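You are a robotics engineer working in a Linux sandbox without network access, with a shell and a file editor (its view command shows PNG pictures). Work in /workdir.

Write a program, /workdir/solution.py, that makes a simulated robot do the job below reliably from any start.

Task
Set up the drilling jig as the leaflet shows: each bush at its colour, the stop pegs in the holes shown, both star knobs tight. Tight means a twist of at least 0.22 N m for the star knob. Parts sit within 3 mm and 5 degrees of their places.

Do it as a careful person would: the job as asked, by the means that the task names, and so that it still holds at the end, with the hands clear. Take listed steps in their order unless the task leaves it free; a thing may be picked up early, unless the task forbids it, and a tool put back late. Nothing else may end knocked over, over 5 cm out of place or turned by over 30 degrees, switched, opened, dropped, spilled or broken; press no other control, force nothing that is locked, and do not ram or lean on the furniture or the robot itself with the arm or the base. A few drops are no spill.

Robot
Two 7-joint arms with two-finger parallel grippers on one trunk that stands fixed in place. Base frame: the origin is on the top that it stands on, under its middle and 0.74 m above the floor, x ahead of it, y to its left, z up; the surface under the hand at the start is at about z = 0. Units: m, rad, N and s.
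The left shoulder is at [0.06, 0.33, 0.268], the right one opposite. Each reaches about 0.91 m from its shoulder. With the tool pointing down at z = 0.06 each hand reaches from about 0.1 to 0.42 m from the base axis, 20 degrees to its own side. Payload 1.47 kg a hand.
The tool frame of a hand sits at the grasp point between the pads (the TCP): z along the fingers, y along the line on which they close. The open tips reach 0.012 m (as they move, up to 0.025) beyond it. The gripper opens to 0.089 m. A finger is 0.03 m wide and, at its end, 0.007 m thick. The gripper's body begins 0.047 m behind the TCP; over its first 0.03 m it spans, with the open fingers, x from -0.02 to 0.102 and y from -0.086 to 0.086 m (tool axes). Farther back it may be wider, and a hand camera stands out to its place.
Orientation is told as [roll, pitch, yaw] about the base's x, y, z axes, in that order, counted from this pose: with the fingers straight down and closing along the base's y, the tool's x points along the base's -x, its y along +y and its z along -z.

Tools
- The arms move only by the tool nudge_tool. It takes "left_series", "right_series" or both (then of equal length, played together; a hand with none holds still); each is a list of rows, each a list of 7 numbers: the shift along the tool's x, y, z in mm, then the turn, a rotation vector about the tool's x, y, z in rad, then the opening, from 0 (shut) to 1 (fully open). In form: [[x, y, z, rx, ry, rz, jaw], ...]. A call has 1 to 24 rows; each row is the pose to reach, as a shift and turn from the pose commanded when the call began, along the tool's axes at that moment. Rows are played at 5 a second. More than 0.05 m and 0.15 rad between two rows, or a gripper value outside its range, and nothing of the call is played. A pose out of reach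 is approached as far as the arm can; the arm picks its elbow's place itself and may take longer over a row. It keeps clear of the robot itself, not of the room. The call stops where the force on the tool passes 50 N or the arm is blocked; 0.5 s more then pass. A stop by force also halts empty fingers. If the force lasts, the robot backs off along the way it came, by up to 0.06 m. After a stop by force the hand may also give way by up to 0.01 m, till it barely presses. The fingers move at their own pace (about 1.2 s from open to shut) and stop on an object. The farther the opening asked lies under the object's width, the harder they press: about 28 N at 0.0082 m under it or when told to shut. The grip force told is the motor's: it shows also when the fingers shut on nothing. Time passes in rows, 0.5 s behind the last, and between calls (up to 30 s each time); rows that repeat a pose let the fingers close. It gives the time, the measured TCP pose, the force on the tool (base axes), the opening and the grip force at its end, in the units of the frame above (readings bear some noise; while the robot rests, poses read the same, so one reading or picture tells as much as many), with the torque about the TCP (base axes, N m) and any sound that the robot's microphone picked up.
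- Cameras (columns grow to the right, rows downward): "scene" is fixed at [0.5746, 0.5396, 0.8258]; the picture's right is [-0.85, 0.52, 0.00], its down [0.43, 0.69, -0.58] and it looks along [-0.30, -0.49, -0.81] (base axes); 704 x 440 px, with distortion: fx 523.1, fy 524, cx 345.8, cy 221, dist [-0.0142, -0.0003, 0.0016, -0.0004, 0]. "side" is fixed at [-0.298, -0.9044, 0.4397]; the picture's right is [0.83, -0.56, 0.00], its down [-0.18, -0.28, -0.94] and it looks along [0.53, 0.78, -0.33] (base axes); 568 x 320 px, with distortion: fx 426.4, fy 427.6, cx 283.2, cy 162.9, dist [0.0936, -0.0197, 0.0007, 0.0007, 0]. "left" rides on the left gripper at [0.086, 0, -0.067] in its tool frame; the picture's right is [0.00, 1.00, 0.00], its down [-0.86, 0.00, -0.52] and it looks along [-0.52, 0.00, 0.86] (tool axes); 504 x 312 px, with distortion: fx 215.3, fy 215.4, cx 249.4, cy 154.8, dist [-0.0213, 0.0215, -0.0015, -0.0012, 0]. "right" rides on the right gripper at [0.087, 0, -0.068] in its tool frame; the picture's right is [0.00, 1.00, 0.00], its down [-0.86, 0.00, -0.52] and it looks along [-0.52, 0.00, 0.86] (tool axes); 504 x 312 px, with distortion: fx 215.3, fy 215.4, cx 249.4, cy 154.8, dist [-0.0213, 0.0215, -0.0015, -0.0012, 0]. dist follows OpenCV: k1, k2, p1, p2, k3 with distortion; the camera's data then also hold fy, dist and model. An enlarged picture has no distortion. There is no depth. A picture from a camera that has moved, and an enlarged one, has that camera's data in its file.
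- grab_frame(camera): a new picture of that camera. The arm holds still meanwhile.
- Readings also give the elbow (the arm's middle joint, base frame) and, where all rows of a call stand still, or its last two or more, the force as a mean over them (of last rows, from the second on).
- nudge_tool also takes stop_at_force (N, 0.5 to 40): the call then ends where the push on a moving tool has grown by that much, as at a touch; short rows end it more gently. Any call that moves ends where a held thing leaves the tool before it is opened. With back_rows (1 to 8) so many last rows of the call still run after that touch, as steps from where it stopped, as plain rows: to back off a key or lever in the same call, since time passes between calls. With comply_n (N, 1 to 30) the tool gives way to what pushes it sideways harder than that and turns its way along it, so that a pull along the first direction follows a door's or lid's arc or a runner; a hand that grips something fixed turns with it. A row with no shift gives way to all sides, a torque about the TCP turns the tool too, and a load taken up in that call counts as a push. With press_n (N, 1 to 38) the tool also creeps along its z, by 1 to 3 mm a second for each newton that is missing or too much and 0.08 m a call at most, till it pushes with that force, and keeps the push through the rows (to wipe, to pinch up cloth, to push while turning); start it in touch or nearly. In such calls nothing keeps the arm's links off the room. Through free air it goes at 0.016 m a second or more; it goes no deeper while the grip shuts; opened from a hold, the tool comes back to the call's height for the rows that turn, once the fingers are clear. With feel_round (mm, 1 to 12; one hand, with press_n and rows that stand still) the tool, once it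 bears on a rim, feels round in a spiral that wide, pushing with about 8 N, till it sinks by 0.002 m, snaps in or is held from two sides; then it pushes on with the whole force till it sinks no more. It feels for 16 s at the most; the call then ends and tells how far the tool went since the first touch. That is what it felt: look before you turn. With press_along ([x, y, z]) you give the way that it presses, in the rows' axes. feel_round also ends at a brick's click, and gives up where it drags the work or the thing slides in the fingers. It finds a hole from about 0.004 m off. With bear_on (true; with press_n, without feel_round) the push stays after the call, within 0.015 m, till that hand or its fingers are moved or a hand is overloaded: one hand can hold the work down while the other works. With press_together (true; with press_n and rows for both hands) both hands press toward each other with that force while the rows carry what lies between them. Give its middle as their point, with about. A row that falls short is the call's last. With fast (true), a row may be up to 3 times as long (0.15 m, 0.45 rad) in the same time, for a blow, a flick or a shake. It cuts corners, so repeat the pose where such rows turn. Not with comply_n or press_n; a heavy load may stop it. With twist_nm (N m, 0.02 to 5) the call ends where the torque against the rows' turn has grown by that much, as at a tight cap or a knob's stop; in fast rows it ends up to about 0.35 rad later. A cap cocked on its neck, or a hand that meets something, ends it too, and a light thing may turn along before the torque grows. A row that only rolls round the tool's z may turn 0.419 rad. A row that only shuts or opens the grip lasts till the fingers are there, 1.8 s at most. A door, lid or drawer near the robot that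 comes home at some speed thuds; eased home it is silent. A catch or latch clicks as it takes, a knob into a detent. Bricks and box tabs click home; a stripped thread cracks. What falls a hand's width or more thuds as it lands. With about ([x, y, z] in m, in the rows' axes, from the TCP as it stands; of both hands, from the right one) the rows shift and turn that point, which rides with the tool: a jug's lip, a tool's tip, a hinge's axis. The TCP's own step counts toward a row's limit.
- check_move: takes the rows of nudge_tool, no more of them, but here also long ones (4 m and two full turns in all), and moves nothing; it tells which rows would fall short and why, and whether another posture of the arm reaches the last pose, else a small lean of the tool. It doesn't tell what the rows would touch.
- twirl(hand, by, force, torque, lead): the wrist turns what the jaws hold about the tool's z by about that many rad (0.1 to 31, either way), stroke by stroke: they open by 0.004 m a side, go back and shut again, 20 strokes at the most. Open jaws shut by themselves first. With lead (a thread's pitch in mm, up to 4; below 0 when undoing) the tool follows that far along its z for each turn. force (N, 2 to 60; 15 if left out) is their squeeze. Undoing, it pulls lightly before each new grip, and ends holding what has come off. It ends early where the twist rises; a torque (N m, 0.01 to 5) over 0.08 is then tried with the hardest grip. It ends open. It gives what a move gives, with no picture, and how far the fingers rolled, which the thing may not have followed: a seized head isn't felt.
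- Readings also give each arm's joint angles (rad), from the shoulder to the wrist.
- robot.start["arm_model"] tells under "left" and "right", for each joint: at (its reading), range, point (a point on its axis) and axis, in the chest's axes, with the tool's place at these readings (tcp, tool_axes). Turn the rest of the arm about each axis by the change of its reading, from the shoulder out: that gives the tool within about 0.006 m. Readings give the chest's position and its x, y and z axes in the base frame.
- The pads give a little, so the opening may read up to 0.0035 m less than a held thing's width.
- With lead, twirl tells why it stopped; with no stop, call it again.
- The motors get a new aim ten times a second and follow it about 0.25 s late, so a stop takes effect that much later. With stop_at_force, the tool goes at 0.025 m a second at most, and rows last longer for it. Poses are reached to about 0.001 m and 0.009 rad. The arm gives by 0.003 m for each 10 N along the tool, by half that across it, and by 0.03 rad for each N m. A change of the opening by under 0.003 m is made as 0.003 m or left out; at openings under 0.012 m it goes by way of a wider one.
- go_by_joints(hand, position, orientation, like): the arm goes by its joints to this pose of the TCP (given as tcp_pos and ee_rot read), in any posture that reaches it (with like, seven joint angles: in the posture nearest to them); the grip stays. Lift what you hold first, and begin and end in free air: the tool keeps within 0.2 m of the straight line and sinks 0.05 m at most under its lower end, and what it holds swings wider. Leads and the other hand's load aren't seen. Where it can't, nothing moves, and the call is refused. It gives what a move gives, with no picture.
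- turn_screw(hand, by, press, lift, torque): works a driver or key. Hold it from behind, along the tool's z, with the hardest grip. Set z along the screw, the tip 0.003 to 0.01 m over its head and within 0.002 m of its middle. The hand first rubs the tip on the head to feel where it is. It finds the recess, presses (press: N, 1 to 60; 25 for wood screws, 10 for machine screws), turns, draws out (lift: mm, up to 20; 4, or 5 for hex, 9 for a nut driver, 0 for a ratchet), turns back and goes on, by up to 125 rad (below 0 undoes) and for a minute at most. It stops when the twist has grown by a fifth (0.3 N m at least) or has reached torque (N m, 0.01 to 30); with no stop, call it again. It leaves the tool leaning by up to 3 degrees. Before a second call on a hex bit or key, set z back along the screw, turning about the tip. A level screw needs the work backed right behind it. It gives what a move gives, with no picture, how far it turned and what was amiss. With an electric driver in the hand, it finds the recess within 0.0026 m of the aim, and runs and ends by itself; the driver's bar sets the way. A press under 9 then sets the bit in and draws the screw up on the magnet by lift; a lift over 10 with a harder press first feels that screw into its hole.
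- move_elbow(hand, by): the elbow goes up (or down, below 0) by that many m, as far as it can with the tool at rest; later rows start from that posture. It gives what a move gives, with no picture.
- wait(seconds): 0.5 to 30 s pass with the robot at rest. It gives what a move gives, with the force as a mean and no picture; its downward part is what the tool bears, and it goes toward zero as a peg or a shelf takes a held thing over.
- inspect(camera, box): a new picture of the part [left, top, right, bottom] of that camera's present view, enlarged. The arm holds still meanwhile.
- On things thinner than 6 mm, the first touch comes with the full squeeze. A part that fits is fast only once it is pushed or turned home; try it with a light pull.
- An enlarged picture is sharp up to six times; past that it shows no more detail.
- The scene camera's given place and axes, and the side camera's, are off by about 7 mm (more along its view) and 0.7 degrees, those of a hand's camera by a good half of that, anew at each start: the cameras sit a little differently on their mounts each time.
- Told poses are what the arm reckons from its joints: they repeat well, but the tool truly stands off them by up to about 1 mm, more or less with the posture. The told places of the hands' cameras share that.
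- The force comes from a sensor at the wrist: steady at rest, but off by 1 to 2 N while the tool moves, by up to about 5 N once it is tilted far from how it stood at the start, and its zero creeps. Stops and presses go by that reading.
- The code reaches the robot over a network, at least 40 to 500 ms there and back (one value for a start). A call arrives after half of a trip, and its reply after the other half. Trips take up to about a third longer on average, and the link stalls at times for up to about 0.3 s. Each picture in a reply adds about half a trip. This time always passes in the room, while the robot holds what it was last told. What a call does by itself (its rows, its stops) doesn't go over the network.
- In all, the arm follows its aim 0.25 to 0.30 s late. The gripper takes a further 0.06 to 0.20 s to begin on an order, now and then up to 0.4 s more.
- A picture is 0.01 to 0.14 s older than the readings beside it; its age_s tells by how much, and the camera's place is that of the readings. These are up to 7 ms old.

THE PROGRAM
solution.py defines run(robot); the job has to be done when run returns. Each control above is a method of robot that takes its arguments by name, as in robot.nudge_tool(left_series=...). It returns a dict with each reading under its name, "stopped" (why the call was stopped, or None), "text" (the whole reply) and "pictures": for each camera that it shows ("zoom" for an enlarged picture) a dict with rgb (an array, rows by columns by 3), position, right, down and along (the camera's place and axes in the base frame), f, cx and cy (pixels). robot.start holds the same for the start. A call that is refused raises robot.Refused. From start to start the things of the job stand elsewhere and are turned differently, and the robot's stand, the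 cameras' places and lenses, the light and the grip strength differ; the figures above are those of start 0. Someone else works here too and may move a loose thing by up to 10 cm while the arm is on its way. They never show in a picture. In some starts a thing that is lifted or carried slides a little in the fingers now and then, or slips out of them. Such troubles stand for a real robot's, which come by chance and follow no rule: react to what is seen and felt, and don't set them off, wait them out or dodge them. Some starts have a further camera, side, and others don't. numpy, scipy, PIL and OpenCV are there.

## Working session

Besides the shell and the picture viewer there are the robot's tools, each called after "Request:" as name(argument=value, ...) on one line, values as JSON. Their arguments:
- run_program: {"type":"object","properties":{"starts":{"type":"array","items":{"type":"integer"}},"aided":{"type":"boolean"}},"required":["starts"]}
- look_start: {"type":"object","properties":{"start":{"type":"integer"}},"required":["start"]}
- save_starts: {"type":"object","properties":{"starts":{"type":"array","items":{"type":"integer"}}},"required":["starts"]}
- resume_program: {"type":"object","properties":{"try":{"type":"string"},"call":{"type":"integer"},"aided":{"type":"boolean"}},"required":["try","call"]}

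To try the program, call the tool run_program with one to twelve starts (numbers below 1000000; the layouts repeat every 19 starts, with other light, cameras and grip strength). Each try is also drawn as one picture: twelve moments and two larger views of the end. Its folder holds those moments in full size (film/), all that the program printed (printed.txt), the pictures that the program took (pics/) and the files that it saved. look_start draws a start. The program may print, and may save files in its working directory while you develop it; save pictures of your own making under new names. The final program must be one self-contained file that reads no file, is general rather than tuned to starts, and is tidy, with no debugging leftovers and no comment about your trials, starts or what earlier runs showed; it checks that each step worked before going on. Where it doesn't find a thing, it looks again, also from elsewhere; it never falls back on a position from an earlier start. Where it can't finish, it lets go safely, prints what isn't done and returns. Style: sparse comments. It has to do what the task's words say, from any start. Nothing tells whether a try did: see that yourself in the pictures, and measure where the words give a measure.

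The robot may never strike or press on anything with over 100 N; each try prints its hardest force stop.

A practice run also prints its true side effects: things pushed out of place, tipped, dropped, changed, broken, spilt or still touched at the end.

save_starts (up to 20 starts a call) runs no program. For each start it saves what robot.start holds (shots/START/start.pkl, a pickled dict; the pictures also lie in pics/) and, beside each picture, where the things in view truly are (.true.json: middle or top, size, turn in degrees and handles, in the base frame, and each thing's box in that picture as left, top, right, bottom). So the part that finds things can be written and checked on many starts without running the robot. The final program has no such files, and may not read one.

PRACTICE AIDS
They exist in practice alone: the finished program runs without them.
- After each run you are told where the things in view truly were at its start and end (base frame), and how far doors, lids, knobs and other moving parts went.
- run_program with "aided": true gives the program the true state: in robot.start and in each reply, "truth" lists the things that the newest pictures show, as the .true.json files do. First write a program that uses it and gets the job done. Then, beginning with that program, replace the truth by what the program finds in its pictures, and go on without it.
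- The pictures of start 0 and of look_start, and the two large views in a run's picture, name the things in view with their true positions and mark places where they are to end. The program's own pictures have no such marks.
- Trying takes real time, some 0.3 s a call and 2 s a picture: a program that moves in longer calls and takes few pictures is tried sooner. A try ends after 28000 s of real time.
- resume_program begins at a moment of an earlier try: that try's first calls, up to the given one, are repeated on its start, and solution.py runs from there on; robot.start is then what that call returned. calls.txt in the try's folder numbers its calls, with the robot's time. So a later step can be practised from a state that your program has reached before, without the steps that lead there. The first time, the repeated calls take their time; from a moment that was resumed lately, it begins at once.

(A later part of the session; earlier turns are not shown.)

```bash
cd /workdir && cat src/54_fitter.py src/60_job.py exp/trace.py
```

```text
# ---------------------------------------------------------------- putting parts in their seats

PITCH, TIGHT, STROKE = 1.25 * MM, 0.3, 4 * np.pi / 3
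PUSH_FITS = ('peg', *BORES)
SEATED = 2.2 * MM


class Fitter(Hands):
    """Brings a held part to its seat, which is told in the frame of the part that it goes on."""

    def bring(self, arm, base, seat):
        """Takes the part over its seat. Returns the seat as seen from there; None if this grasp won't do."""
        room, thing = self.room, arm.held
        for _ in range(3):
            for _, T, _ in itertools.islice(self.planner.seats(arm, thing, inv(arm.grasp), arm.width, base.T @ seat), 5):
                T = shifted(T, -Z * EARLY.get(thing.kind, 0) * MM)
                at = T @ inv(arm.grasp)
                if room.travel(arm, shifted(at, Z * (ENTRIES[thing.kind] * MM + 0.045))) and arm.reaches([at]):
                    break
            else:
                return None
            if not self.has_slid(arm):
                return self.sighted(arm, base, arm.look(cube(T[:3, 3], 0.045))) @ inv(base.T) @ T
        return None

    def sighted(self, arm, base, view):
        """The base's pose as this arm's camera has it."""
        T = arm.plate if base is self.room.plate else base.T
        screens = self.room.low([base]) + (arm.held.solids(view.tool @ arm.grasp) if arm.held else [])
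        seen, score = fit([view], base.shape, T, (1, 1, 0.3, 0, 0, 0.3), 1.5 * MM, screens)
        log('base', round(score, 2), (seen - T)[:3, 3] * 1e3, round(np.degrees(yaw_of(seen) - yaw_of(T)), 2))
        return seen if score > 0.45 else T

    def push(self, arm, floor, most, zero, step=MM):
        """Goes down, giving way sideways, till the tool is down to floor or pushes with most. Returns its height."""
        for _ in range(50):
            force, height = arm.force - zero, arm.T[2, 3]
            if force[2] > most or height < floor or (arm.held and arm.is_empty):
                break
            if np.abs(force).max() < 1 and height > floor + 3 * MM:
                if not arm.follow([shifted(arm.aim, Z * (floor + MM - arm.aim[2, 3]))], step=2 * MM, stop_at_force=3):
                    continue
                arm.nudge([arm.aim] * 2)
                force = arm.force - zero
            side = 0.25 * MM * force[:2] * (np.linalg.norm(force[:2]) > 0.6)
            if arm.nudge([shifted(arm.aim, [*side, -step])] * 2)['stopped']:
                break
        return arm.T[2, 3]

    def relax(self, arm):
        arm.nudge([pose(arm.T[:3, 3], arm.aim[:3, :3])] * 2)

    def insert(self, arm, goal):
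        """Lowers the part into its seat and lets go."""
        thing = arm.held
        kind, at, entry = thing.kind, goal @ inv(arm.grasp), ENTRIES[thing.kind] * MM
        level, tight = at[2, 3], kind in PUSH_FITS
        arm.follow([shifted(at, Z * (entry + 0.04))])
        if arm.follow([shifted(at, Z * (entry + 0.003))], step=0.01, stop_at_force=4):
            raise Trouble(f'the {thing.name} met something over its seat')
        arm.nudge([arm.aim] * 2)
        zero = arm.force
        if kind == 'knob':
            self.start_thread(arm, shifted(at, Z * (entry - 0.004)))
            return self.screw_down(arm, goal)
        floor = level + (entry - 6 * MM if tight else -MM)
        allowed = entry - 3.5 * MM if tight else max(EARLY.get(kind, 0) + 1, 2) * MM
        above = self.push(arm, floor, 6, zero) - level
        log('>> probe', kind, (arm.T - at)[:3, 3] * 1e3, 'depth', round((entry - above) * 1e3, 1), 'tool x', at[:2, 0])
        if above > (entry - 1.5 * MM if tight else allowed) and not arm.is_empty:
            arm.nudge([arm.aim] * 4, press_n=8, feel_round=3 if tight else 4, press_along=(arm.aim[:3, :3].T @ -Z).tolist())
            arm.aim = pose(arm.T[:3, 3], arm.aim[:3, :3])
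            above = arm.T[2, 3] - level
        if above < entry - 1.2 * MM and (tight or above > allowed):
            above = self.push(arm, floor, 14, zero) - level
        self.relax(arm)
        log('>> in', kind, (arm.T - at)[:3, 3] * 1e3, round(above * 1e3, 1), 'x err', round((arm.T - at)[:2, 3] @ unit(at[:2, 0]) * 1e3, 2), 'y err', round((arm.T - at)[:2, 3] @ unit(at[:2, 1]) * 1e3, 2))
        if arm.is_empty or above > allowed:
            raise Trouble(f'the {thing.name} did not find its way in')
        self.let_go(arm, goal)

    def room_to_roll(self, arm):
        return STROKE / 2 - arm.chain.spin * arm.q[6]

    def start_thread(self, arm, at):
        """Sets the knob on the stud, turns it a little and tries with a light pull whether the thread has taken."""
        arm.follow([at], step=MM, stop_at_force=3)
        log('>> probe knob', (arm.T - at)[:3, 3] * 1e3 - [0, 0, 4], 'x err', round((arm.T - at)[:2, 3] @ unit(at[:2, 0]) * 1e3, 2))
        arm.roll(float(np.clip(self.room_to_roll(arm) + 0.5, 0.5, 1.6)), PITCH, twist_nm=TIGHT)
        down = arm.aim
        if not arm.follow([backed(down, 0.006)], step=MM, stop_at_force=4) or arm.is_empty:
            raise Trouble('the knob did not take the thread')
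        arm.follow([down])

    def centre_on_grip(self, arm):
        """Moves the aim to where a fixed part in the fingers has drawn the hand."""
        across = arm.aim[:3, 1]
        return shifted(arm.aim, across * 1.2 * (across @ (arm.T - arm.aim)[:3, 3]))

    def screw_down(self, arm, goal):
        """Turns the knob on the stud, stroke by stroke, until it is tight, and lets go."""
        knob = arm.held
        try:
            for _ in range(18):
                aim = self.centre_on_grip(arm)
                arm.set_gap(0.047)
                arm.nudge([aim] * 2)
                zero = arm.torque[2]
                back = np.floor((STROKE + 0.3 - self.room_to_roll(arm)) / (np.pi / 3)) * np.pi / 3
                if back > 0:
                    arm.roll(-back)
                arm.set_gap(0.0)
                if arm.is_empty:
                    raise Trouble('the knob has come off its stud')
                arm.nudge([self.centre_on_grip(arm)] * 2)
                stopped = arm.roll(float(np.clip(self.room_to_roll(arm), 0.5, STROKE)), PITCH, twist_nm=TIGHT + 0.02)
                for _ in range(4 * bool(stopped)):
                    arm.nudge([arm.aim] * 3)
                    log('>> twist', round(zero - arm.torque[2], 2), (arm.T @ arm.grasp - goal)[:3, 3] * 1e3)
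                    if zero - arm.torque[2] > TIGHT:
                        knob.tight = True
                        return
                    arm.roll(0.2, twist_nm=max(0.03, TIGHT + 0.02 - zero + arm.torque[2]))
            raise Trouble('the knob did not become tight')
        finally:
            arm.width = 0.04
            self.let_go(arm, pose(goal[:3, 3], turn(Z * yaw_of(arm.T @ arm.grasp))))

    def tighten(self, knob, goal):
        """Takes hold of a knob that sits on its stud, and screws it down."""
        grip = GRIPS['knob'][0]
        ways = [(cost, arm, T, gap) for arm in self.room.arms for cost, T, gap in self.planner.picks(arm, knob, grip)]
        for _, arm, T, gap in sorted(ways, key=lambda way: way[0])[:6]:
            if self.room.travel(arm, backed(T @ grip.T, 0.06)) and arm.reaches([T @ grip.T]):
                arm.set_gap(gap)
                knob.T = T
                self.close_on(arm, knob, T @ grip.T, grip.width, gap)
                return self.screw_down(arm, goal)
        raise Trouble('the knob cannot be reached on its stud')

    def press_home(self, thing, goal):
        """Pushes on a part's top with the fingertips. Returns the arm, and how high over its seat the part ends."""
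        gap, ways = 0.011 * (thing.kind in ('riser', 'washer')), []
        for lean, arm in itertools.product((0.0, -0.15, 0.15), self.room.arms):
            R = tool_down(0, lean)
            tool = pose(Z * thing.shape.hull[:, 2].max() - R @ [np.sign(lean) * -0.016, 0, tip_reach(gap)], R)
            stands = self.planner.stands(arm, variants(thing.kind, shifted(goal, Z * 2 * MM)), tool, (gap,), thing)
            ways += [(cost + 8 * abs(lean) + sum(between(arm.T, T @ tool)), arm, shifted(T, -Z * 2 * MM) @ tool)
                     for cost, T, _ in itertools.islice(stands, 12 if not lean else 2)]
        for _, arm, at in sorted(ways, key=lambda way: way[0])[:5]:
            high = max(thing.T[2, 3] - goal[2, 3], 0)
            if self.room.travel(arm, shifted(at, Z * (high + 0.04))) and arm.reaches([at]):
                arm.set_gap(gap)
                zero = arm.force
                arm.follow([shifted(at, Z * (high + 0.003))], step=0.006, stop_at_force=3)
                above = self.push(arm, at[2, 3] - 0.003, 36 if thing.kind in PUSH_FITS else 15, zero, 2 * MM) - at[2, 3]
                log('>> pressed', thing.kind, round(above * 1e3, 1), (arm.T - at)[:3, 3] * 1e3)
                self.relax(arm)
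                arm.follow([shifted(arm.aim, Z * hover_for(thing))], step=0.02)
                arm.set_gap(0.05)
                return arm, above
        raise Trouble(f'the {thing.name} cannot be pressed home')

    def find_in_seat(self, arm, thing, base, goal):
        """Looks whether the part is upright in or over its seat, and brings its pose up to date. Returns its height or None."""
        kind, entry = thing.kind, ENTRIES[thing.kind] * MM
        middle = apply(goal, thing.shape.middle)
        for aside in (None, 0.0, 2.0)[arm is None:]:
            arm = arm if aside is None else self.eyes.come_close(middle, thing.shape.radius, aside)
            if arm is None:
                continue
            view = arm.look(cube(middle + Z * entry / 4, thing.shape.radius + 0.012 + entry / 4))
            seat = self.sighted(arm, base, view) @ inv(base.T) @ goal
            play = 0.5 if thing.shape.radius > 0.05 else 0.15
            slack = (play, play, 3, 2, 2, {'knob': 10, 'riser': 8}.get(kind, 0 if kind in ROUND else 1))
            yaws = {'knob': (0, 0.35, 0.7), 'riser': (0, 0.3, -0.3)}.get(kind, (0,))
            fits = [fit([view], thing.shape, seat @ flat_pose(0, 0, z, yaw), slack, 3 * MM, self.room.low([thing]))
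                    for z in np.arange(0, entry + MM, max(0.004, entry / 8)) for yaw in yaws]
            T, score = max(fits, key=lambda f: f[1] - 3 * abs(f[0][2, 3] - seat[2, 3]))
            log('>> seen', kind, round(score, 2), round(painted(view, thing.shape, T)[0], 2), (T - seat)[:3, 3] * 1e3, round(np.degrees(tilt_of(T)), 1), round(np.degrees(yaw_of(inv(seat) @ T)), 1))
            if score > (0.25 if kind == 'washer' else 0.4) and tilt_of(T) < np.radians(7):
                thing.T = flat_pose(*T[:2, 3], goal[2, 3] + T[2, 3] - seat[2, 3], yaw_of(T))
                return T[2, 3] - seat[2, 3]
        return None

    def settle(self, arm, thing, base, goal):
        """Sees that a part is in its seat, and presses or screws it home where that is needed."""
        pressed = False
        for _ in range(4):
            height = self.find_in_seat(arm, thing, base, goal)
            if height is None or (thing.kind == 'riser' and abs(wrap(yaw_of(inv(goal) @ thing.T), np.pi / 2)) > 0.06):
                return False
            if thing.kind == 'knob':
                if thing.tight:
                    return height < SEATED
                self.tighten(thing, goal)
                arm = None
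            elif pressed or (abs(height) < SEATED and thing.kind not in PUSH_FITS):
                thing.T[2, 3] = goal[2, 3]
                return True
            else:
                arm, above = self.press_home(thing, goal)
                pressed = abs(above) < SEATED
        return False
# ---------------------------------------------------------------- the job

ATTEMPTS = 14


class Job:
    def __init__(self, robot):
        self.room = Room(robot)
        self.eyes = Eyes(self.room)
        self.hands = Fitter(self.room, self.eyes)
        self.lost_at = self.at_hand = None
        self.left_to_do = ['everything']

    def look_round(self):
        """Finds the jig and the parts and reads the leaflet. Returns the steps: (kind, kind of its base, seat in mm)."""
        room, eyes = self.room, self.eyes
        for arm in room.arms:
            arm.follow([shifted(arm.T, Z * max(0.0, 0.37 - arm.T[2, 3]))])
        for arm in room.arms:
            room.park(arm)
        eyes.find_plate()
        eyes.find_leaflet()
        for arm in room.arms[::-1]:
            eyes.learn_camera(arm)
        eyes.find_leaflet()
        pegs = eyes.read_leaflet()
        eyes.take_stock()
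        log('STOCK', pegs, eyes.missing()); compare(room, room.arms[0].robot.start)
        if not room.all_of('bar'):
            raise Trouble('the guide bar was not found')
        steps = [('fence', 'plate', (32, 0, 5))] + [('riser', 'plate', (*stud, PLATE_TOP)) for stud in STUDS]
        steps += [('bar', 'plate', (10, 0, 48))] + [('washer', 'plate', (*stud, BAR_TOP)) for stud in STUDS]
        steps += [('knob', 'plate', (*stud, BAR_TOP + 2.5)) for stud in STUDS]
        steps += [(colour, 'bar', (*hole, 0.5)) for colour, hole in zip(room.all_of('bar')[0].marks, BUSH_HOLES)]
        return steps + [('peg', 'plate', (*hole, 4)) for hole in pegs]

    def loose(self, kind, goal, failures):
        """A part of this kind that is not in the jig yet."""
        room = self.room
        for afresh in (False, True):
            if afresh:
                room.things = [t for t in room.things if t.fitted or t is room.plate]
            if kind in self.eyes.missing():
                self.eyes.take_stock(self.lost_at)
            things = [t for t in room.all_of(kind) if not t.fitted]
            if things:
                return sorted(things, key=lambda t: np.linalg.norm(t.middle - goal[:3, 3]))[failures // 5 % len(things)]
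        raise Missing(f'a {NAMES[kind]} was not found')

    def holder(self):
        return next((arm for arm in self.room.arms if arm.held), None)

    def advance(self, kind, base, seat, failures):
        """Takes a step as far as it goes in one go. True once the part sits in its place."""
        hands, goal, arm = self.hands, base.T @ seat, self.holder()
        regrip = arm is not None and failures % 3 == 0
        if arm is None:
            thing = self.at_hand
            if thing and np.linalg.norm((thing.T - goal)[:2, 3]) < 0.015 and hands.settle(None, thing, base, goal):
                return True
            if thing and thing.doubtful:
                self.room.things.remove(thing)
                self.lost_at, self.at_hand = thing.middle, None
            self.at_hand = self.loose(kind, goal, failures)
            arm = hands.pick(self.at_hand, goal, 0.25 * max(failures - 1, 0))
            if arm is None:
                return False
        if lean_of(arm.grasp) > 1.1:
            arm = hands.hand_over(arm)
        seen = None if regrip else hands.bring(arm, base, seat)
        if seen is None:
            hands.set_down(arm, goal)
            return False
        hands.insert(arm, seen)
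        if not hands.settle(arm, self.at_hand, base, goal):
            self.at_hand.tight = False
            raise Trouble(f'the {NAMES[kind]} does not sit in its place')
        return True

    def recover(self):
        """Draws the hands back. A part that will not come along is let go."""
        for arm in self.room.arms:
            arm.call('wait', seconds=0.7)
            if arm.T[2, 3] < 0.16:
                self.hands.relax(arm)
                up = shifted(arm.aim, Z * 0.075)
                if arm.follow([up], step=0.01, stop_at_force=25) and not (arm.held and arm.is_empty):
                    self.hands.relax(arm)
                    self.drop_hold(arm)
                    arm.set_gap(arm.gap + 0.008)
                    arm.follow([up], step=0.01, stop_at_force=10)
            if arm.held and arm.is_empty:
                self.drop_hold(arm)
        if self.at_hand and not self.holder():
            self.at_hand.doubtful = True

    def drop_hold(self, arm):
        if arm.held:
            arm.held.T, arm.held = arm.T @ arm.grasp, None

    def do(self, kind, base_kind, place):
        base, seat, failures = self.room.all_of(base_kind)[0], pose(np.array(place) * MM), 0
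        self.at_hand = None
        for attempt in range(ATTEMPTS):
            log('STEP', kind, place, attempt)
            try:
                if self.advance(kind, base, seat, failures):
                    self.at_hand.fitted = True
                    return
            except Missing:
                raise
            except Trouble as trouble:
                print(f'Trying again: {trouble}.'); log('TROUBLE', trouble)
                failures += 1
                self.recover()
        raise Trouble(f'the {NAMES[kind]} could not be put in its place')

    def work(self):
        steps = self.look_round()
        for done, step in enumerate(steps):
            self.left_to_do = [NAMES[kind] for kind, _, _ in steps[done:]]
            self.do(*step)
        self.left_to_do = []

    def clear_hands(self):
        for arm in self.room.arms:
            if arm.held:
                self.hands.set_down(arm)
            self.room.park(arm)


def run(robot):
    job = Job(robot)
    for part in (job.work, job.clear_hands):
        try:
            part()
        except Trouble as trouble:
            print(f'Stopped: {trouble}.'); log('STOPPED', trouble)
    print('Not done: ' + ', '.join(job.left_to_do) if job.left_to_do else 'The jig is set up.')
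import pickle, time, re
np.set_printoptions(precision=3, suppress=True, linewidth=220)
LOG = open('log.txt', 'a'); SHOTS = []; T0 = time.time(); NCALL = [0]
def log(*a):
    print(re.sub(r'np.float64\(([^)]*)\)', r'\1', ' '.join(map(str, a))), file=LOG, flush=True)
_call = Arm.call
def call(self, name, **kw):
    t = time.time()
    try:
        r = _call(self, name, **kw)
    except Trouble as e:
        log('   !! refused', name, e); raise
    NCALL[0] += 1
    opts = {k: v for k, v in kw.items() if not k.endswith('series') and k not in ('position', 'orientation', 'like', 'hand', 'camera', 'press_along')}
    head = f'   #{NCALL[0]} {self.side[0]} {name} {time.time() - t:.1f}s'
    if name == 'check_move':
        if 'fall short' in r['text']: log(head, r['text'][17:200])
    elif name not in ('inspect', 'grab_frame'):
        known = ('time_s', 'left_', 'right_', 'chest', 'left joints', 'right joints')
        extra = ' | '.join(l for l in r['text'].split('\n') if not l.startswith(known + ('head pan', 'stops so far'))).replace('; the commanded pose is now the measured one', ' [=meas]').replace("; the commanded pose now lies on the row's line, as far along as the tool got", ' [line]').replace('the force on the tool changed by as much as was asked', 'touch').replace('it sank and bears again, or is held from two sides', 'sank')
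        log(head, f"t={r.get('time_s')}", len(kw.get(self.side + '_series', [])), opts or '', 'p', self.T[:3, 3] * 1e3, 'F', self.force, 'gap %.1f' % (self.gap * 1e3), *(('q', self.q.round(2)) if name == 'go_by_joints' or 'twist_nm' in kw or 'reach' in extra else ()), extra)
    return r
Arm.call = call
_look = Arm.look
def look(self, *a, **k):
    v = _look(self, *a, **k)
    import sys
    f = sys._getframe(1)
    SHOTS.append(dict(tag=f'{f.f_back.f_code.co_name}.{f.f_code.co_name}', call=NCALL[0], hand=self.side, data=dict(rgb=v.rgb, position=v.told[:3, 3], right=v.told[:3, 0], down=v.told[:3, 1], along=v.told[:3, 2], f=v.f[0], fy=v.f[1], cx=v.centre[0], cy=v.centre[1], dist=v.dist),
                      T={self.side: v.tool}, gap={self.side: self.gap}, mount=self.mount.copy(), truth=self.state.get('truth'), hue=self.hue))
    log(f'   #{NCALL[0]} {self.side[0]} picture {len(SHOTS) - 1} {SHOTS[-1]["tag"]} zoom {v.f[0] / 215.3:.1f}')
    return v
Arm.look = look
def save_shots():
    pickle.dump(SHOTS, open('shots.pkl', 'wb')); pickle.dump(ERR, open('err.pkl', 'wb')); log('real time', time.time() - T0, 'cpu', time.process_time())

_aimed = Arm.aimed_at
def aimed_at(self, T, reply):
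    if not reply['stopped']: ERR.append((NCALL[0], self.side, (T[:3, 3] - self.aim[:3, 3]) * 1e3, (self.T[:3, 3] - T[:3, 3]) * 1e3, np.degrees(turn_of(self.T[:3, :3] @ T[:3, :3].T))))
    _aimed(self, T, reply)
ERR = []; Arm.aimed_at = aimed_at
def importable():
    import sys, types
    M = types.ModuleType(Arm.__module__); M.__dict__.update(globals()); sys.modules[Arm.__module__] = M
def checkpoint(obj, arms):
    importable()
    keep = [a.robot for a in arms]
    for a in arms: a.robot = None
    pickle.dump(obj, open(f'check_{NCALL[0]}.pkl', 'wb'))
    for a, r in zip(arms, keep): a.robot = r
    log('CHECKPOINT', NCALL[0])

TNAMES = {'pinned fence': ('fence', 18.5), 'riser block': ('riser', 15), 'guide bar': ('bar', 7), 'wide washer': ('washer', 1.25), 'star knob': ('knob', 12.5), 'brass stop peg': ('peg', 16), 'bush holder': ('holder', 11), **{c + ' drill bush': (c, 13.25) for c in BORES}}
def compare(room, start):
    seen = {(t['name'], tuple(t['centre'])): t for tr in [start.get('truth')] + [s['truth'] for s in SHOTS] for t in tr or []}
    for th in room.things:
        c = [(np.linalg.norm(d), d * 1e3, t['tilt']) for t in seen.values() if TNAMES.get(t['name'], (0,))[0] == th.kind for d in [apply(th.T, [0, 0, TNAMES[t['name']][1] * MM]) - t['centre']]]
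        if c:
            b = min(c, key=lambda x: x[0]); log('CMP', 'BAD' if b[0] > 0.003 or abs(b[2] - np.degrees(tilt_of(th.T))) > 5 else 'ok ', th.kind, round(th.score, 2), b[1], b[2], round(np.degrees(tilt_of(th.T))))
    log('CMP leaflet', [(t['centre'], t['yaw']) for t in seen.values() if t['name'] == 'leaflet'])

_run = run
def run(robot):
    try:
        _run(robot)
    finally:
        save_shots()
```

```bash
cd /workdir && ./mk exp/trace.py
```

```text
2093 solution.py
```

Request:
run_program(starts=[99,97], aided=true)

```text
start 99: the program ran to its end; ended at 1515 s after 1092 calls; force stops 0; side effects: none; picture: runs/018_start99/film.png
truly, at the start (base frame, m): pinned fence middle [0.236, -0.424, 0.019], turned -86.0 degrees; red drill bush middle [0.514, -0.281, 0.013], turned 153.0 degrees; yellow drill bush middle [0.398, -0.196, 0.022], turned 117.0 degrees; green drill bush middle [0.398, -0.275, 0.022], turned -90.0 degrees; blue drill bush middle [0.482, -0.178, 0.013], turned 72.0 degrees; guide bar middle [0.437, 0.304, 0.027], turned -84.0 degrees; riser block middle [0.298, 0.442, 0.015], turned 164.0 degrees; wide washer middle [0.288, 0.333, 0.023], turned -107.0 degrees; brass stop peg middle [0.539, -0.425, 0.016], turned 8.0 degrees; riser block middle [0.138, 0.051, 0.015], turned -70.0 degrees; wide washer middle [0.275, 0.287, 0.023], turned -107.0 degrees; brass stop peg middle [0.569, -0.325, 0.016], turned 87.0 degrees; star knob middle [0.241, -0.142, 0.013], turned -128.0 degrees; star knob middle [0.252, -0.224, 0.013], turned -59.0 degrees; bush holder middle [0.422, -0.255, 0.011], turned -90.0 degrees; leaflet middle [0.62, 0.022, 0.133], turned -93.0 degrees
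truly, at the end (base frame, m): pinned fence middle [0.387, 0.05, 0.024], turned 90.0 degrees; red drill bush middle [0.365, 0.104, 0.062], turned -132.0 degrees; yellow drill bush middle [0.365, 0.068, 0.062], turned 177.0 degrees; green drill bush middle [0.365, 0.032, 0.062], turned -30.0 degrees; blue drill bush middle [0.365, -0.004, 0.062], turned 162.0 degrees; guide bar middle [0.365, 0.05, 0.055], turned -90.0 degrees; riser block middle [0.365, -0.05, 0.033], turned 90.0 degrees; wide washer middle [0.365, -0.05, 0.063], turned -158.0 degrees; brass stop peg middle [0.313, 0.01, 0.02], turned 13.0 degrees; riser block middle [0.365, 0.15, 0.033], turned 0.0 degrees; wide washer middle [0.365, 0.15, 0.063], turned -137.0 degrees; brass stop peg middle [0.313, 0.13, 0.02], turned 108.0 degrees; star knob middle [0.365, 0.15, 0.077], turned -121.0 degrees; star knob middle [0.365, -0.05, 0.077], turned -13.0 degrees
Trying again: the fingers missed the riser block.
Trying again: the left arm was stopped on its way: stopped (left hand): the held thing left the tool; the commanded pose is now the measured one.
Trying again: the knob did not take the thread.
Trying again: the knob did not take the thread.
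Trying again: the stop peg did not find its way in.
Trying again: the stop peg did not find its way in.
Trying again: the stop peg did not find its way in.
The jig is set up.

start 97: the program ran to its end; ended at 1810 s after 1193 calls; force stops 0; side effects: none; picture: runs/018_start97/film.png
truly, at the start (base frame, m): pinned fence middle [0.479, -0.336, 0.019], turned -85.0 degrees; red drill bush middle [0.398, -0.435, 0.022], turned -90.0 degrees; yellow drill bush middle [0.346, -0.332, 0.013], turned -51.0 degrees; green drill bush middle [0.562, -0.381, 0.013], turned -173.0 degrees; blue drill bush middle [0.455, -0.205, 0.013], turned -143.0 degrees; guide bar middle [0.461, 0.12, 0.027], turned -89.0 degrees; riser block middle [0.141, 0.214, 0.015], turned 175.0 degrees; wide washer middle [0.168, 0.128, 0.023], turned -92.0 degrees; brass stop peg middle [0.294, -0.573, 0.016], turned -177.0 degrees; riser block middle [0.146, -0.136, 0.015], turned -111.0 degrees; wide washer middle [0.167, 0.08, 0.023], turned -92.0 degrees; brass stop peg middle [0.559, -0.475, 0.016], turned 46.0 degrees; star knob middle [0.23, -0.295, 0.013], turned -46.0 degrees; star knob middle [0.266, -0.47, 0.013], turned -43.0 degrees; leaflet middle [0.611, -0.133, 0.133], turned -90.0 degrees; bar rest middle [0.461, 0.12, 0.01], turned -89.0 degrees
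truly, at the end (base frame, m): pinned fence middle [0.387, -0.15, 0.024], turned 90.0 degrees; red drill bush middle [0.365, -0.096, 0.062], turned 0.0 degrees; yellow drill bush middle [0.365, -0.132, 0.062], turned -52.0 degrees; green drill bush middle [0.365, -0.168, 0.062], turned 22.0 degrees; blue drill bush middle [0.365, -0.204, 0.062], turned -170.0 degrees; guide bar middle [0.365, -0.15, 0.055], turned -90.0 degrees; riser block middle [0.366, -0.25, 0.033], turned -91.0 degrees; wide washer middle [0.365, -0.249, 0.063], turned -178.0 degrees; brass stop peg middle [0.313, -0.19, 0.02], turned -152.0 degrees; riser block middle [0.365, -0.049, 0.033], turned -90.0 degrees; wide washer middle [0.364, -0.05, 0.063], turned -127.0 degrees; brass stop peg middle [0.313, -0.07, 0.02], turned 93.0 degrees; star knob middle [0.365, -0.05, 0.077], turned -62.0 degrees; star knob middle [0.365, -0.25, 0.077], turned -6.0 degrees
Trying again: the knob did not take the thread.
Trying again: the knob did not take the thread.
Trying again: the knob did not take the thread.
Trying again: the fingers missed the blue bush.
Trying again: the blue bush is no longer where it was.
The jig is set up.
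```

```bash
cd /workdir && ls runs | tail -4 && grep -E "STEP|TROUBLE|STOPPED|>>|CMP|STOCK|hold |held |base |again|real time" runs/018_start99/log.txt | cut -c1-170
```

```text
016_start99
017_start99
018_start97
018_start99
STOCK [(-42, 80), (-42, -40)] []
CMP ok  holder 0.85 [1.148 0.905 0.   ] 0 0
CMP ok  bar 0.9 [0.174 0.431 0.   ] 0 0
CMP ok  washer 0.87 [ 0.151 -0.413  0.25 ] 0 0
CMP ok  washer 0.88 [-0.615 -0.256  0.25 ] 0 0
CMP ok  fence 0.96 [ 1.059  0.007 -0.038] 0 0
CMP ok  riser 0.87 [ 1.001 -0.064  0.   ] 0 0
CMP ok  riser 0.89 [ 0.408 -1.189  0.   ] 0 0
CMP ok  knob 0.79 [-0.015 -0.009 -0.5  ] 0 0
CMP ok  knob 0.8 [-0.043 -0.687 -0.5  ] 0 0
CMP ok  red 0.88 [0.049 0.416 0.25 ] 0 0
CMP ok  yellow 0.84 [ 0.48   0.367 -0.25 ] 0 0
CMP ok  green 0.88 [ 0.378  0.119 -0.25 ] 0 0
CMP ok  blue 0.83 [0.349 0.329 0.25 ] 0 0
CMP ok  peg 0.84 [0.369 1.105 0.   ] 0 0
CMP ok  peg 0.84 [0.88  0.359 0.   ] 0 0
CMP leaflet [([0.62, 0.022, 0.133], -93.0)]
STEP fence (32, 0, 5) 0
   #126 r picture 49 pick.look_again zoom 1.5
again fence 0.9 [-0.251 -0.151 -0.387] 0.1
   #129 r picture 50 pick.note_hold zoom 1.3
hold fence 0.92 [-1.372  1.08   0.319] [ 0.044  0.373 -0.143]
held fence 0.88 [-0.413 -0.259  0.351] [ 0.29  -0.155 -0.007]
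base 0.98 [ 0.164  0.559 -0.148] -0.02
>> probe fence [-0.524 -0.091 -0.258] depth 13.3 tool x [-0.002  1.   ]
>> in fence [-0.524  0.009  0.042] -0.3 x err 0.01 y err -0.52
base 0.99 [-0.226  0.635 -0.01 ] -0.08
>> seen fence 0.92 0.49 [ 0.022 -0.071  0.709] 0.4 0.0
STEP riser (10, 100, 18.0) 0
   #158 l picture 54 pick.look_again zoom 2.1
again riser 0.67 [ 0.088 -0.559  0.   ] 0.0
TROUBLE the fingers missed the riser block
STEP riser (10, 100, 18.0) 1
   #180 r picture 57 pick.look_again zoom 2.2
again riser 0.85 [-0.481  0.08   0.   ] 0.0
   #183 r picture 58 pick.note_hold zoom 2.8
hold riser 0.61 [-1.417 -0.146  0.447] [-0.196  0.025 -0.012]
held riser 0.66 [-0.133 -0.204  0.157] [ 0.032  0.287 -0.049]
base 0.87 [ 0.073  0.149 -0.054] -0.02
>> probe riser [-0.031  0.254 -0.146] depth 55.1 tool x [-0.001  1.   ]
>> in riser [-0.031  0.354 -0.146] -0.1 x err 0.35 y err -0.03
base 0.93 [ 0.08   0.703 -0.094] -0.02
>> seen riser 0.79 0.03 [-0.451  0.015  1.027] 2.0 -0.2
STEP riser (10, -100, 18.0) 0
   #212 l picture 62 pick.look_again zoom 2.2
again riser 0.65 [-0.465  0.544  0.   ] 0.0
   #215 l picture 63 pick.note_hold zoom 2.7
hold riser 0.6 [-1.469 -0.169  0.062] [0.228 0.252 0.421]
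held riser 0.68 [-0.27   0.168  0.215] [-0.082 -0.754  0.016]
base 0.9 [-0.033  0.298 -0.029] 0.02
>> probe riser [ 0.436 -0.38   0.026] depth 55.0 tool x [ 0.01 -1.  ]
>> in riser [ 0.336 -0.28   0.026] 0.0 x err 0.28 y err -0.33
base 0.91 [ 0.036 -0.513 -0.134] -0.04
>> seen riser 0.9 0.2 [ 0.047 -0.062  0.076] 0.3 0.5
STEP bar (10, 0, 48) 0
   #240 l picture 67 pick.look_again zoom 1.0
again bar 0.9 [ 0.006 -0.487  0.   ] 0.0
   #243 l picture 68 pick.note_hold zoom 1.0
hold bar 0.87 [-1.308 -0.346 -0.163] [0.199 0.517 0.108]
held bar 0.8 [ 0.041 -0.007  0.025] [-0.067 -0.121 -0.009]
base 0.99 [-0.181 -0.419 -0.047] -0.01
>> probe bar [ 0.422 -0.512 -0.249] depth 25.2 tool x [ 0.005 -1.   ]
>> in bar [ 0.122 -0.312 -0.249] -0.2 x err 0.31 y err -0.12
base 0.98 [ 0.243 -0.543 -0.027] -0.02
>> seen bar 0.89 0.88 [-0.166 -0.304  0.022] 0.3 -0.0
STEP washer (10, 100, 62.0) 0
   #269 l picture 72 pick.look_again zoom 3.7
again washer 0.87 [-0.072 -0.184  0.   ] 0.0
   #272 l picture 73 pick.note_hold zoom 6.0
hold washer 0.77 [-1.443 -0.08   0.005] [-0.025 -0.701 -0.019]
held washer 0.86 [ 0.008 -0.052 -0.003] [0.105 0.045 0.   ]
base 0.97 [ 0.236 -0.311 -0.019] 0.08
>> probe washer [0.369 0.273 2.222] depth 8.8 tool x [ 0.712 -0.702]
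>> in washer [0.269 0.373 2.222] 2.2 x err -0.07 y err -0.45
base 0.95 [ 0.154 -0.138 -0.039] 0.04
>> seen washer 0.55 0.92 [-0.015 -0.041  0.087] 0.2 -0.0
STEP washer (10, -100, 62.0) 0
   #303 l picture 77 pick.look_again zoom 4.2
again washer 0.81 [-0.233 -0.37   0.   ] 0.0
   #306 l picture 78 pick.note_hold zoom 6.0
hold washer 0.81 [-1.658  0.013  0.019] [ 0.081 -0.744  0.034]
   #311 l go_by_joints 2.2s t=477.4 0  p [358.8 235.2 181.7] F [-0.5  2.3  0.3] gap 0.0 q [ 0.3  -0.49  0.01  2.64  0.    0.99 -0.06] heard: thud | stopped (left hand): t
TROUBLE the left arm was stopped on its way: stopped (left hand): the held thing left the tool; the commanded pose is now the measured one
STEP washer (10, -100, 62.0) 1
   #325 l picture 81 pick.look_again zoom 4.2
again washer 0.88 [0.168 0.422 0.   ] 0.0
   #329 l picture 82 pick.note_hold zoom 6.0
held washer 0.91 [-0.588 -0.746 -0.51 ] [0.538 0.138 0.   ]
base 0.96 [-0.064  0.232 -0.022] -0.0
>> probe washer [ 0.099 -0.253  0.322] depth 10.7 tool x [ 0.71  -0.704]
>> in washer [-0.001 -0.253  0.422] 0.3 x err 0.18 y err 0.18
base 0.9 [-0.029 -0.302 -0.135] -0.06
>> seen washer 0.83 0.91 [-0.039 -0.064 -0.121] 0.2 0.0
STEP knob (10, 100, 64.5) 0
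   #356 l picture 86 pick.look_again zoom 2.5
again knob 0.71 [0.873 0.541 0.   ] 0.9
   #359 l picture 87 pick.note_hold zoom 3.8
hold knob 0.64 [-1.493 -0.225 -0.056] [-0.164 -0.115  0.704]
held knob 0.72 [ 0.122 -0.016 -0.049] [0.053 0.101 0.083]
base 0.97 [ 0.007 -0.311 -0.01 ] 0.08
>> probe knob [0.112 0.581 0.514] x err -0.44
TROUBLE the knob did not take the thread
STEP knob (10, 100, 64.5) 1
held knob 0.71 [-0.075 -0.135 -0.492] [ 0.441 -0.002 -0.16 ]
base 0.97 [ 0.229 -0.322 -0.025] 0.08
>> probe knob [ 0.181  0.893 -1.971] x err -0.67
>> twist 0.12 [-0.179  1.164 -1.166]
>> twist -0.04 [-0.17   1.088 -1.168]
>> twist 0.17 [-0.063  1.112 -1.169]
>> twist 0.35 [-0.117  1.079 -1.17 ]
base 0.97 [ 0.175 -0.227 -0.012] 0.07
>> seen knob 0.72 0.94 [ 0.134 -0.07   0.867] 0.5 -4.6
STEP knob (10, -100, 64.5) 0
   #460 r picture 93 pick.look_again zoom 3.0
again knob 0.72 [0.001 0.3   0.   ] 0.3
   #463 r picture 94 pick.note_hold zoom 3.9
hold knob 0.61 [-2.777  0.167  0.404] [-0.05  -0.446  0.308]
held knob 0.7 [ 1.668 -0.157 -1.134] [ 0.202  0.918 -0.152]
held knob 0.7 [ 0.029 -0.031 -0.02 ] [ 0.025 -0.04  -0.01 ]
base 0.98 [0.285 0.418 0.023] -0.06
>> probe knob [ 0.286 -0.287  1.178] x err -0.11
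TROUBLE the knob did not take the thread
STEP knob (10, -100, 64.5) 1
held knob 0.72 [-0.159  0.031 -2.556] [-0.068 -0.115 -0.102]
held knob 0.72 [ 0.528  0.033 -0.344] [-0.117  0.297 -0.079]
base 0.98 [0.471 0.423 0.038] -0.06
>> probe knob [-0.047  1.664  0.025] x err 1.42
>> twist 0.08 [ 0.971 -0.029  1.534]
>> twist 0.25 [ 0.971 -0.045  1.434]
>> twist 0.28 [0.97  0.009 1.434]
>> twist 0.27 [ 0.971 -0.033  1.334]
>> twist 0.16 [-2.627  2.125  1.059]
>> twist 0.13 [-2.685  2.152  0.959]
>> twist 0.12 [-2.621  2.288  0.758]
>> twist 0.17 [-2.602  2.302  0.658]
>> twist 0.08 [-3.276 -0.074  0.562]
>> twist -0.01 [-3.217 -0.051  0.558]
>> twist 0.28 [-3.217 -0.03   0.558]
>> twist 0.1 [-3.216 -0.019  0.558]
>> twist 0.22 [-3.068 -0.011  0.362]
>> twist 0.15 [-3.013  0.07   0.358]
>> twist 0.03 [-3.046  0.065  0.36 ]
>> twist 0.0 [-3.074  0.085  0.262]
>> twist 0.53 [-2.693  0.043  0.158]
base 1.0 [0.136 0.257 0.002] -0.01
>> seen knob 0.74 0.91 [-0.042 -0.045  0.81 ] 0.2 50.7
STEP red (0, 54, 0.5) 0
   #619 r picture 102 pick.look_again zoom 3.1
again red 0.91 [-0.258  0.139  0.   ] 0.0
   #622 r picture 103 pick.note_hold zoom 4.5
hold red 0.72 [-1.428  0.275  0.3  ] [ 0.287 -0.105  0.005]
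held red 0.7 [-0.406 -0.041  0.415] [0.081 0.03  0.001]
base 0.83 [-0.657  0.708 -0.024] 0.09
>> probe red [-0.493  0.116  9.125] depth 4.4 tool x [0.256 0.967]
>> in red [-0.593  0.116  7.425] 7.4 x err -0.04 y err -0.6
base 0.76 [-0.656  0.718 -0.038] 0.06
>> seen red 0.82 0.95 [-0.163  0.068  8.192] 0.5 0.0
>> pressed red -0.5 [-0.366 -0.694 -0.459]
base 0.75 [-0.684  0.536 -0.025] 0.05
>> seen red 0.87 0.96 [0.091 0.08  0.965] 0.4 -0.0
STEP yellow (0, 18, 0.5) 0
   #681 r picture 108 pick.look_again zoom 2.7
again yellow 0.82 [-0.388 -0.226  0.   ] 0.0
   #684 r picture 109 pick.note_hold zoom 4.5
hold yellow 0.7 [-1.547 -0.267  0.083] [-0.113 -0.02   0.001]
held yellow 0.67 [0.042 0.049 0.009] [-0.133  0.167 -0.001]
base 0.82 [-0.844  0.519 -0.008] 0.09
>> probe yellow [-0.34   0.274  7.013] depth 6.5 tool x [0.253 0.967]
>> in yellow [-0.24   0.374  7.013] 7.0 x err 0.3 y err -0.33
base 0.76 [-0.728  0.763 -0.025] 0.06
>> seen yellow 0.85 0.96 [-0.21  -0.102  8.342] 0.9 -0.0
>> pressed yellow -0.6 [-0.665  0.306 -0.559]
base 0.75 [-0.747  0.722 -0.024] 0.05
>> seen yellow 0.91 0.95 [0.016 0.013 0.367] 0.1 0.0
STEP green (0, -18, 0.5) 0
   #741 r picture 114 pick.look_again zoom 2.7
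again green 0.76 [-0.192 -0.333  0.   ] 0.0
   #744 r picture 115 pick.note_hold zoom 4.5
hold green 0.71 [-1.149 -0.506  0.222] [-0.022  0.069  0.021]
held green 0.59 [ 0.297 -0.011  0.013] [0.046 0.918 0.   ]
base 0.86 [-0.658  0.722  0.006] 0.04
>> probe green [-0.11  -0.093 11.293] depth 2.2 tool x [0.255 0.967]
>> in green [-0.51  -0.493  7.493] 7.5 x err -0.61 y err -0.37
base 0.84 [-0.657  0.781 -0.007] 0.02
>> seen green 0.75 0.96 [-0.112  0.262  8.621] 0.9 0.0
>> pressed green -0.6 [-0.765  0.706 -0.559]
base 0.79 [-0.714  0.696 -0.011] 0.01
>> seen green 0.82 0.96 [-0.015 -0.143  0.679] 0.5 -0.0
STEP blue (0, -54, 0.5) 0
   #807 l picture 120 pick.look_again zoom 3.0
again blue 0.75 [1.291 0.814 0.   ] 0.0
   #810 l picture 121 pick.note_hold zoom 4.3
hold blue 0.62 [-0.537 -0.314  0.186] [-0.28  -0.473  0.034]
held blue 0.62 [-0.225 -0.08   0.337] [-0.019  0.622 -0.   ]
base 0.89 [-0.211  0.528  0.061] -0.01
>> probe blue [ 0.146  0.582 11.535] depth 2.0 tool x [ 0.007 -1.   ]
>> in blue [0.046 1.282 7.935] 7.8 x err -1.28 y err -0.06
base 0.83 [-0.261 -0.001  0.041] 0.05
>> seen blue 0.77 0.96 [ 0.083 -0.484 10.231] 1.5 0.0
>> pressed blue -0.5 [-0.364 -0.295 -0.459]
base 0.76 [-0.29  -0.001  0.041] 0.06
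>> seen blue 0.78 0.96 [ 0.05  -0.139  0.831] 0.4 0.0
STEP peg (-42, 80, 4) 0
   #875 r picture 126 pick.look_again zoom 2.9
again peg 0.65 [ 0.458 -0.525  0.   ] 0.0
   #878 r picture 127 pick.note_hold zoom 3.9
hold peg 0.62 [-0.661 -0.365  0.335] [-0.285  0.578  0.038]
held peg 0.77 [-2.212  0.037  1.471] [-0.087 -1.106 -0.001]
held peg 0.75 [-0.566 -0.032  0.4  ] [ 0.049 -0.318  0.001]
base 0.98 [-0.137  0.308 -0.15 ] 0.0
>> probe peg [-0.84  -0.551  7.543] depth 6.5 tool x [0.867 0.498]
>> in peg [-1.14  -0.051  7.743] 7.5 x err -1.01 y err -0.52
base 0.98 [ 0.153  0.054 -0.057] 0.02
>> seen peg 0.8 0.95 [ 0.064 -0.248 -1.076] 0.7 0.0
>> pressed peg -0.6 [ 0.138  0.136 -0.559]
base 0.98 [ 0.191  0.299 -0.124] 0.05
>> seen peg 0.88 0.95 [-0.146 -0.231  0.085] 0.7 -0.0
STEP peg (-42, -40, 4) 0
   #938 r picture 133 pick.look_again zoom 2.5
again peg 0.68 [ 0.219 -0.573  0.   ] 0.0
   #941 r picture 134 pick.note_hold zoom 3.9
hold peg 0.63 [-0.592 -0.071  0.546] [-0.059  0.689  0.035]
held peg 0.68 [-2.635  0.156  2.059] [-0.268  0.202  0.004]
held peg 0.77 [-1.088 -0.009  0.101] [ 0.074 -2.416  0.001]
held peg 0.74 [-0.474  0.084  0.416] [-0.015 -0.218 -0.   ]
base 0.94 [ 0.051 -0.09  -0.077] -0.05
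>> probe peg [ 0.186  0.534 11.856] depth 2.1 tool x [1.    0.004]
>> in peg [ 0.086  0.434 11.756] 11.8 x err 0.09 y err -0.43
TROUBLE the stop peg did not find its way in
STEP peg (-42, -40, 4) 1
held peg 0.73 [-0.422  0.193  0.337] [-0.323  0.11  -0.007]
base 0.95 [-0.002  0.004 -0.112] -0.07
>> probe peg [ 0.455  0.424 11.79 ] depth 2.2 tool x [1.    0.004]
>> in peg [ 0.155  0.024 11.89 ] 11.8 x err 0.15 y err -0.02
TROUBLE the stop peg did not find its way in
STEP peg (-42, -40, 4) 2
held peg 0.75 [-0.825 -0.006  0.582] [-0.116  0.026 -0.003]
base 0.95 [ 0.     0.016 -0.104] -0.08
>> probe peg [ 0.756  0.408 11.783] depth 2.2 tool x [1.    0.003]
>> in peg [ 0.856  0.608 11.983] 11.8 x err 0.86 y err -0.61
TROUBLE the stop peg did not find its way in
STEP peg (-42, -40, 4) 3
held peg 0.67 [0.109 0.001 1.484] [-0.007  0.366 -0.   ]
>> set down [ 0.156  0.347 -0.221]
STEP peg (-42, -40, 4) 4
   #1041 l picture 144 pick.look_again zoom 2.3
again peg 0.74 [1.679 2.267 0.   ] 0.0
STEP peg (-42, -40, 4) 5
   #1046 r picture 145 pick.look_again zoom 2.5
again peg 0.77 [-0.319  0.577  0.   ] 0.0
   #1049 r picture 146 pick.note_hold zoom 3.9
hold peg 0.62 [-0.901 -0.605  0.545] [ 0.382  0.063 -0.082]
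held peg 0.7 [-0.718  0.001  0.653] [ 0.117 -0.076  0.002]
base 0.95 [ 0.253  0.014 -0.103] -0.07
>> probe peg [-0.371  0.201  7.917] depth 6.1 tool x [ 1.    -0.003]
>> in peg [-0.371  0.201  8.017] 7.9 x err -0.37 y err -0.2
base 0.95 [ 0.135 -0.098  0.002] -0.1
>> seen peg 0.92 0.95 [-0.196 -0.282 -0.185] 1.0 -0.0
>> pressed peg -0.5 [-0.077 -0.065 -0.459]
base 0.95 [ 0.209 -0.009 -0.027] -0.09
>> seen peg 0.89 0.95 [-0.117 -0.016 -0.061] 0.3 0.0
real time 2006.5672318935394 cpu 86.660878277
```

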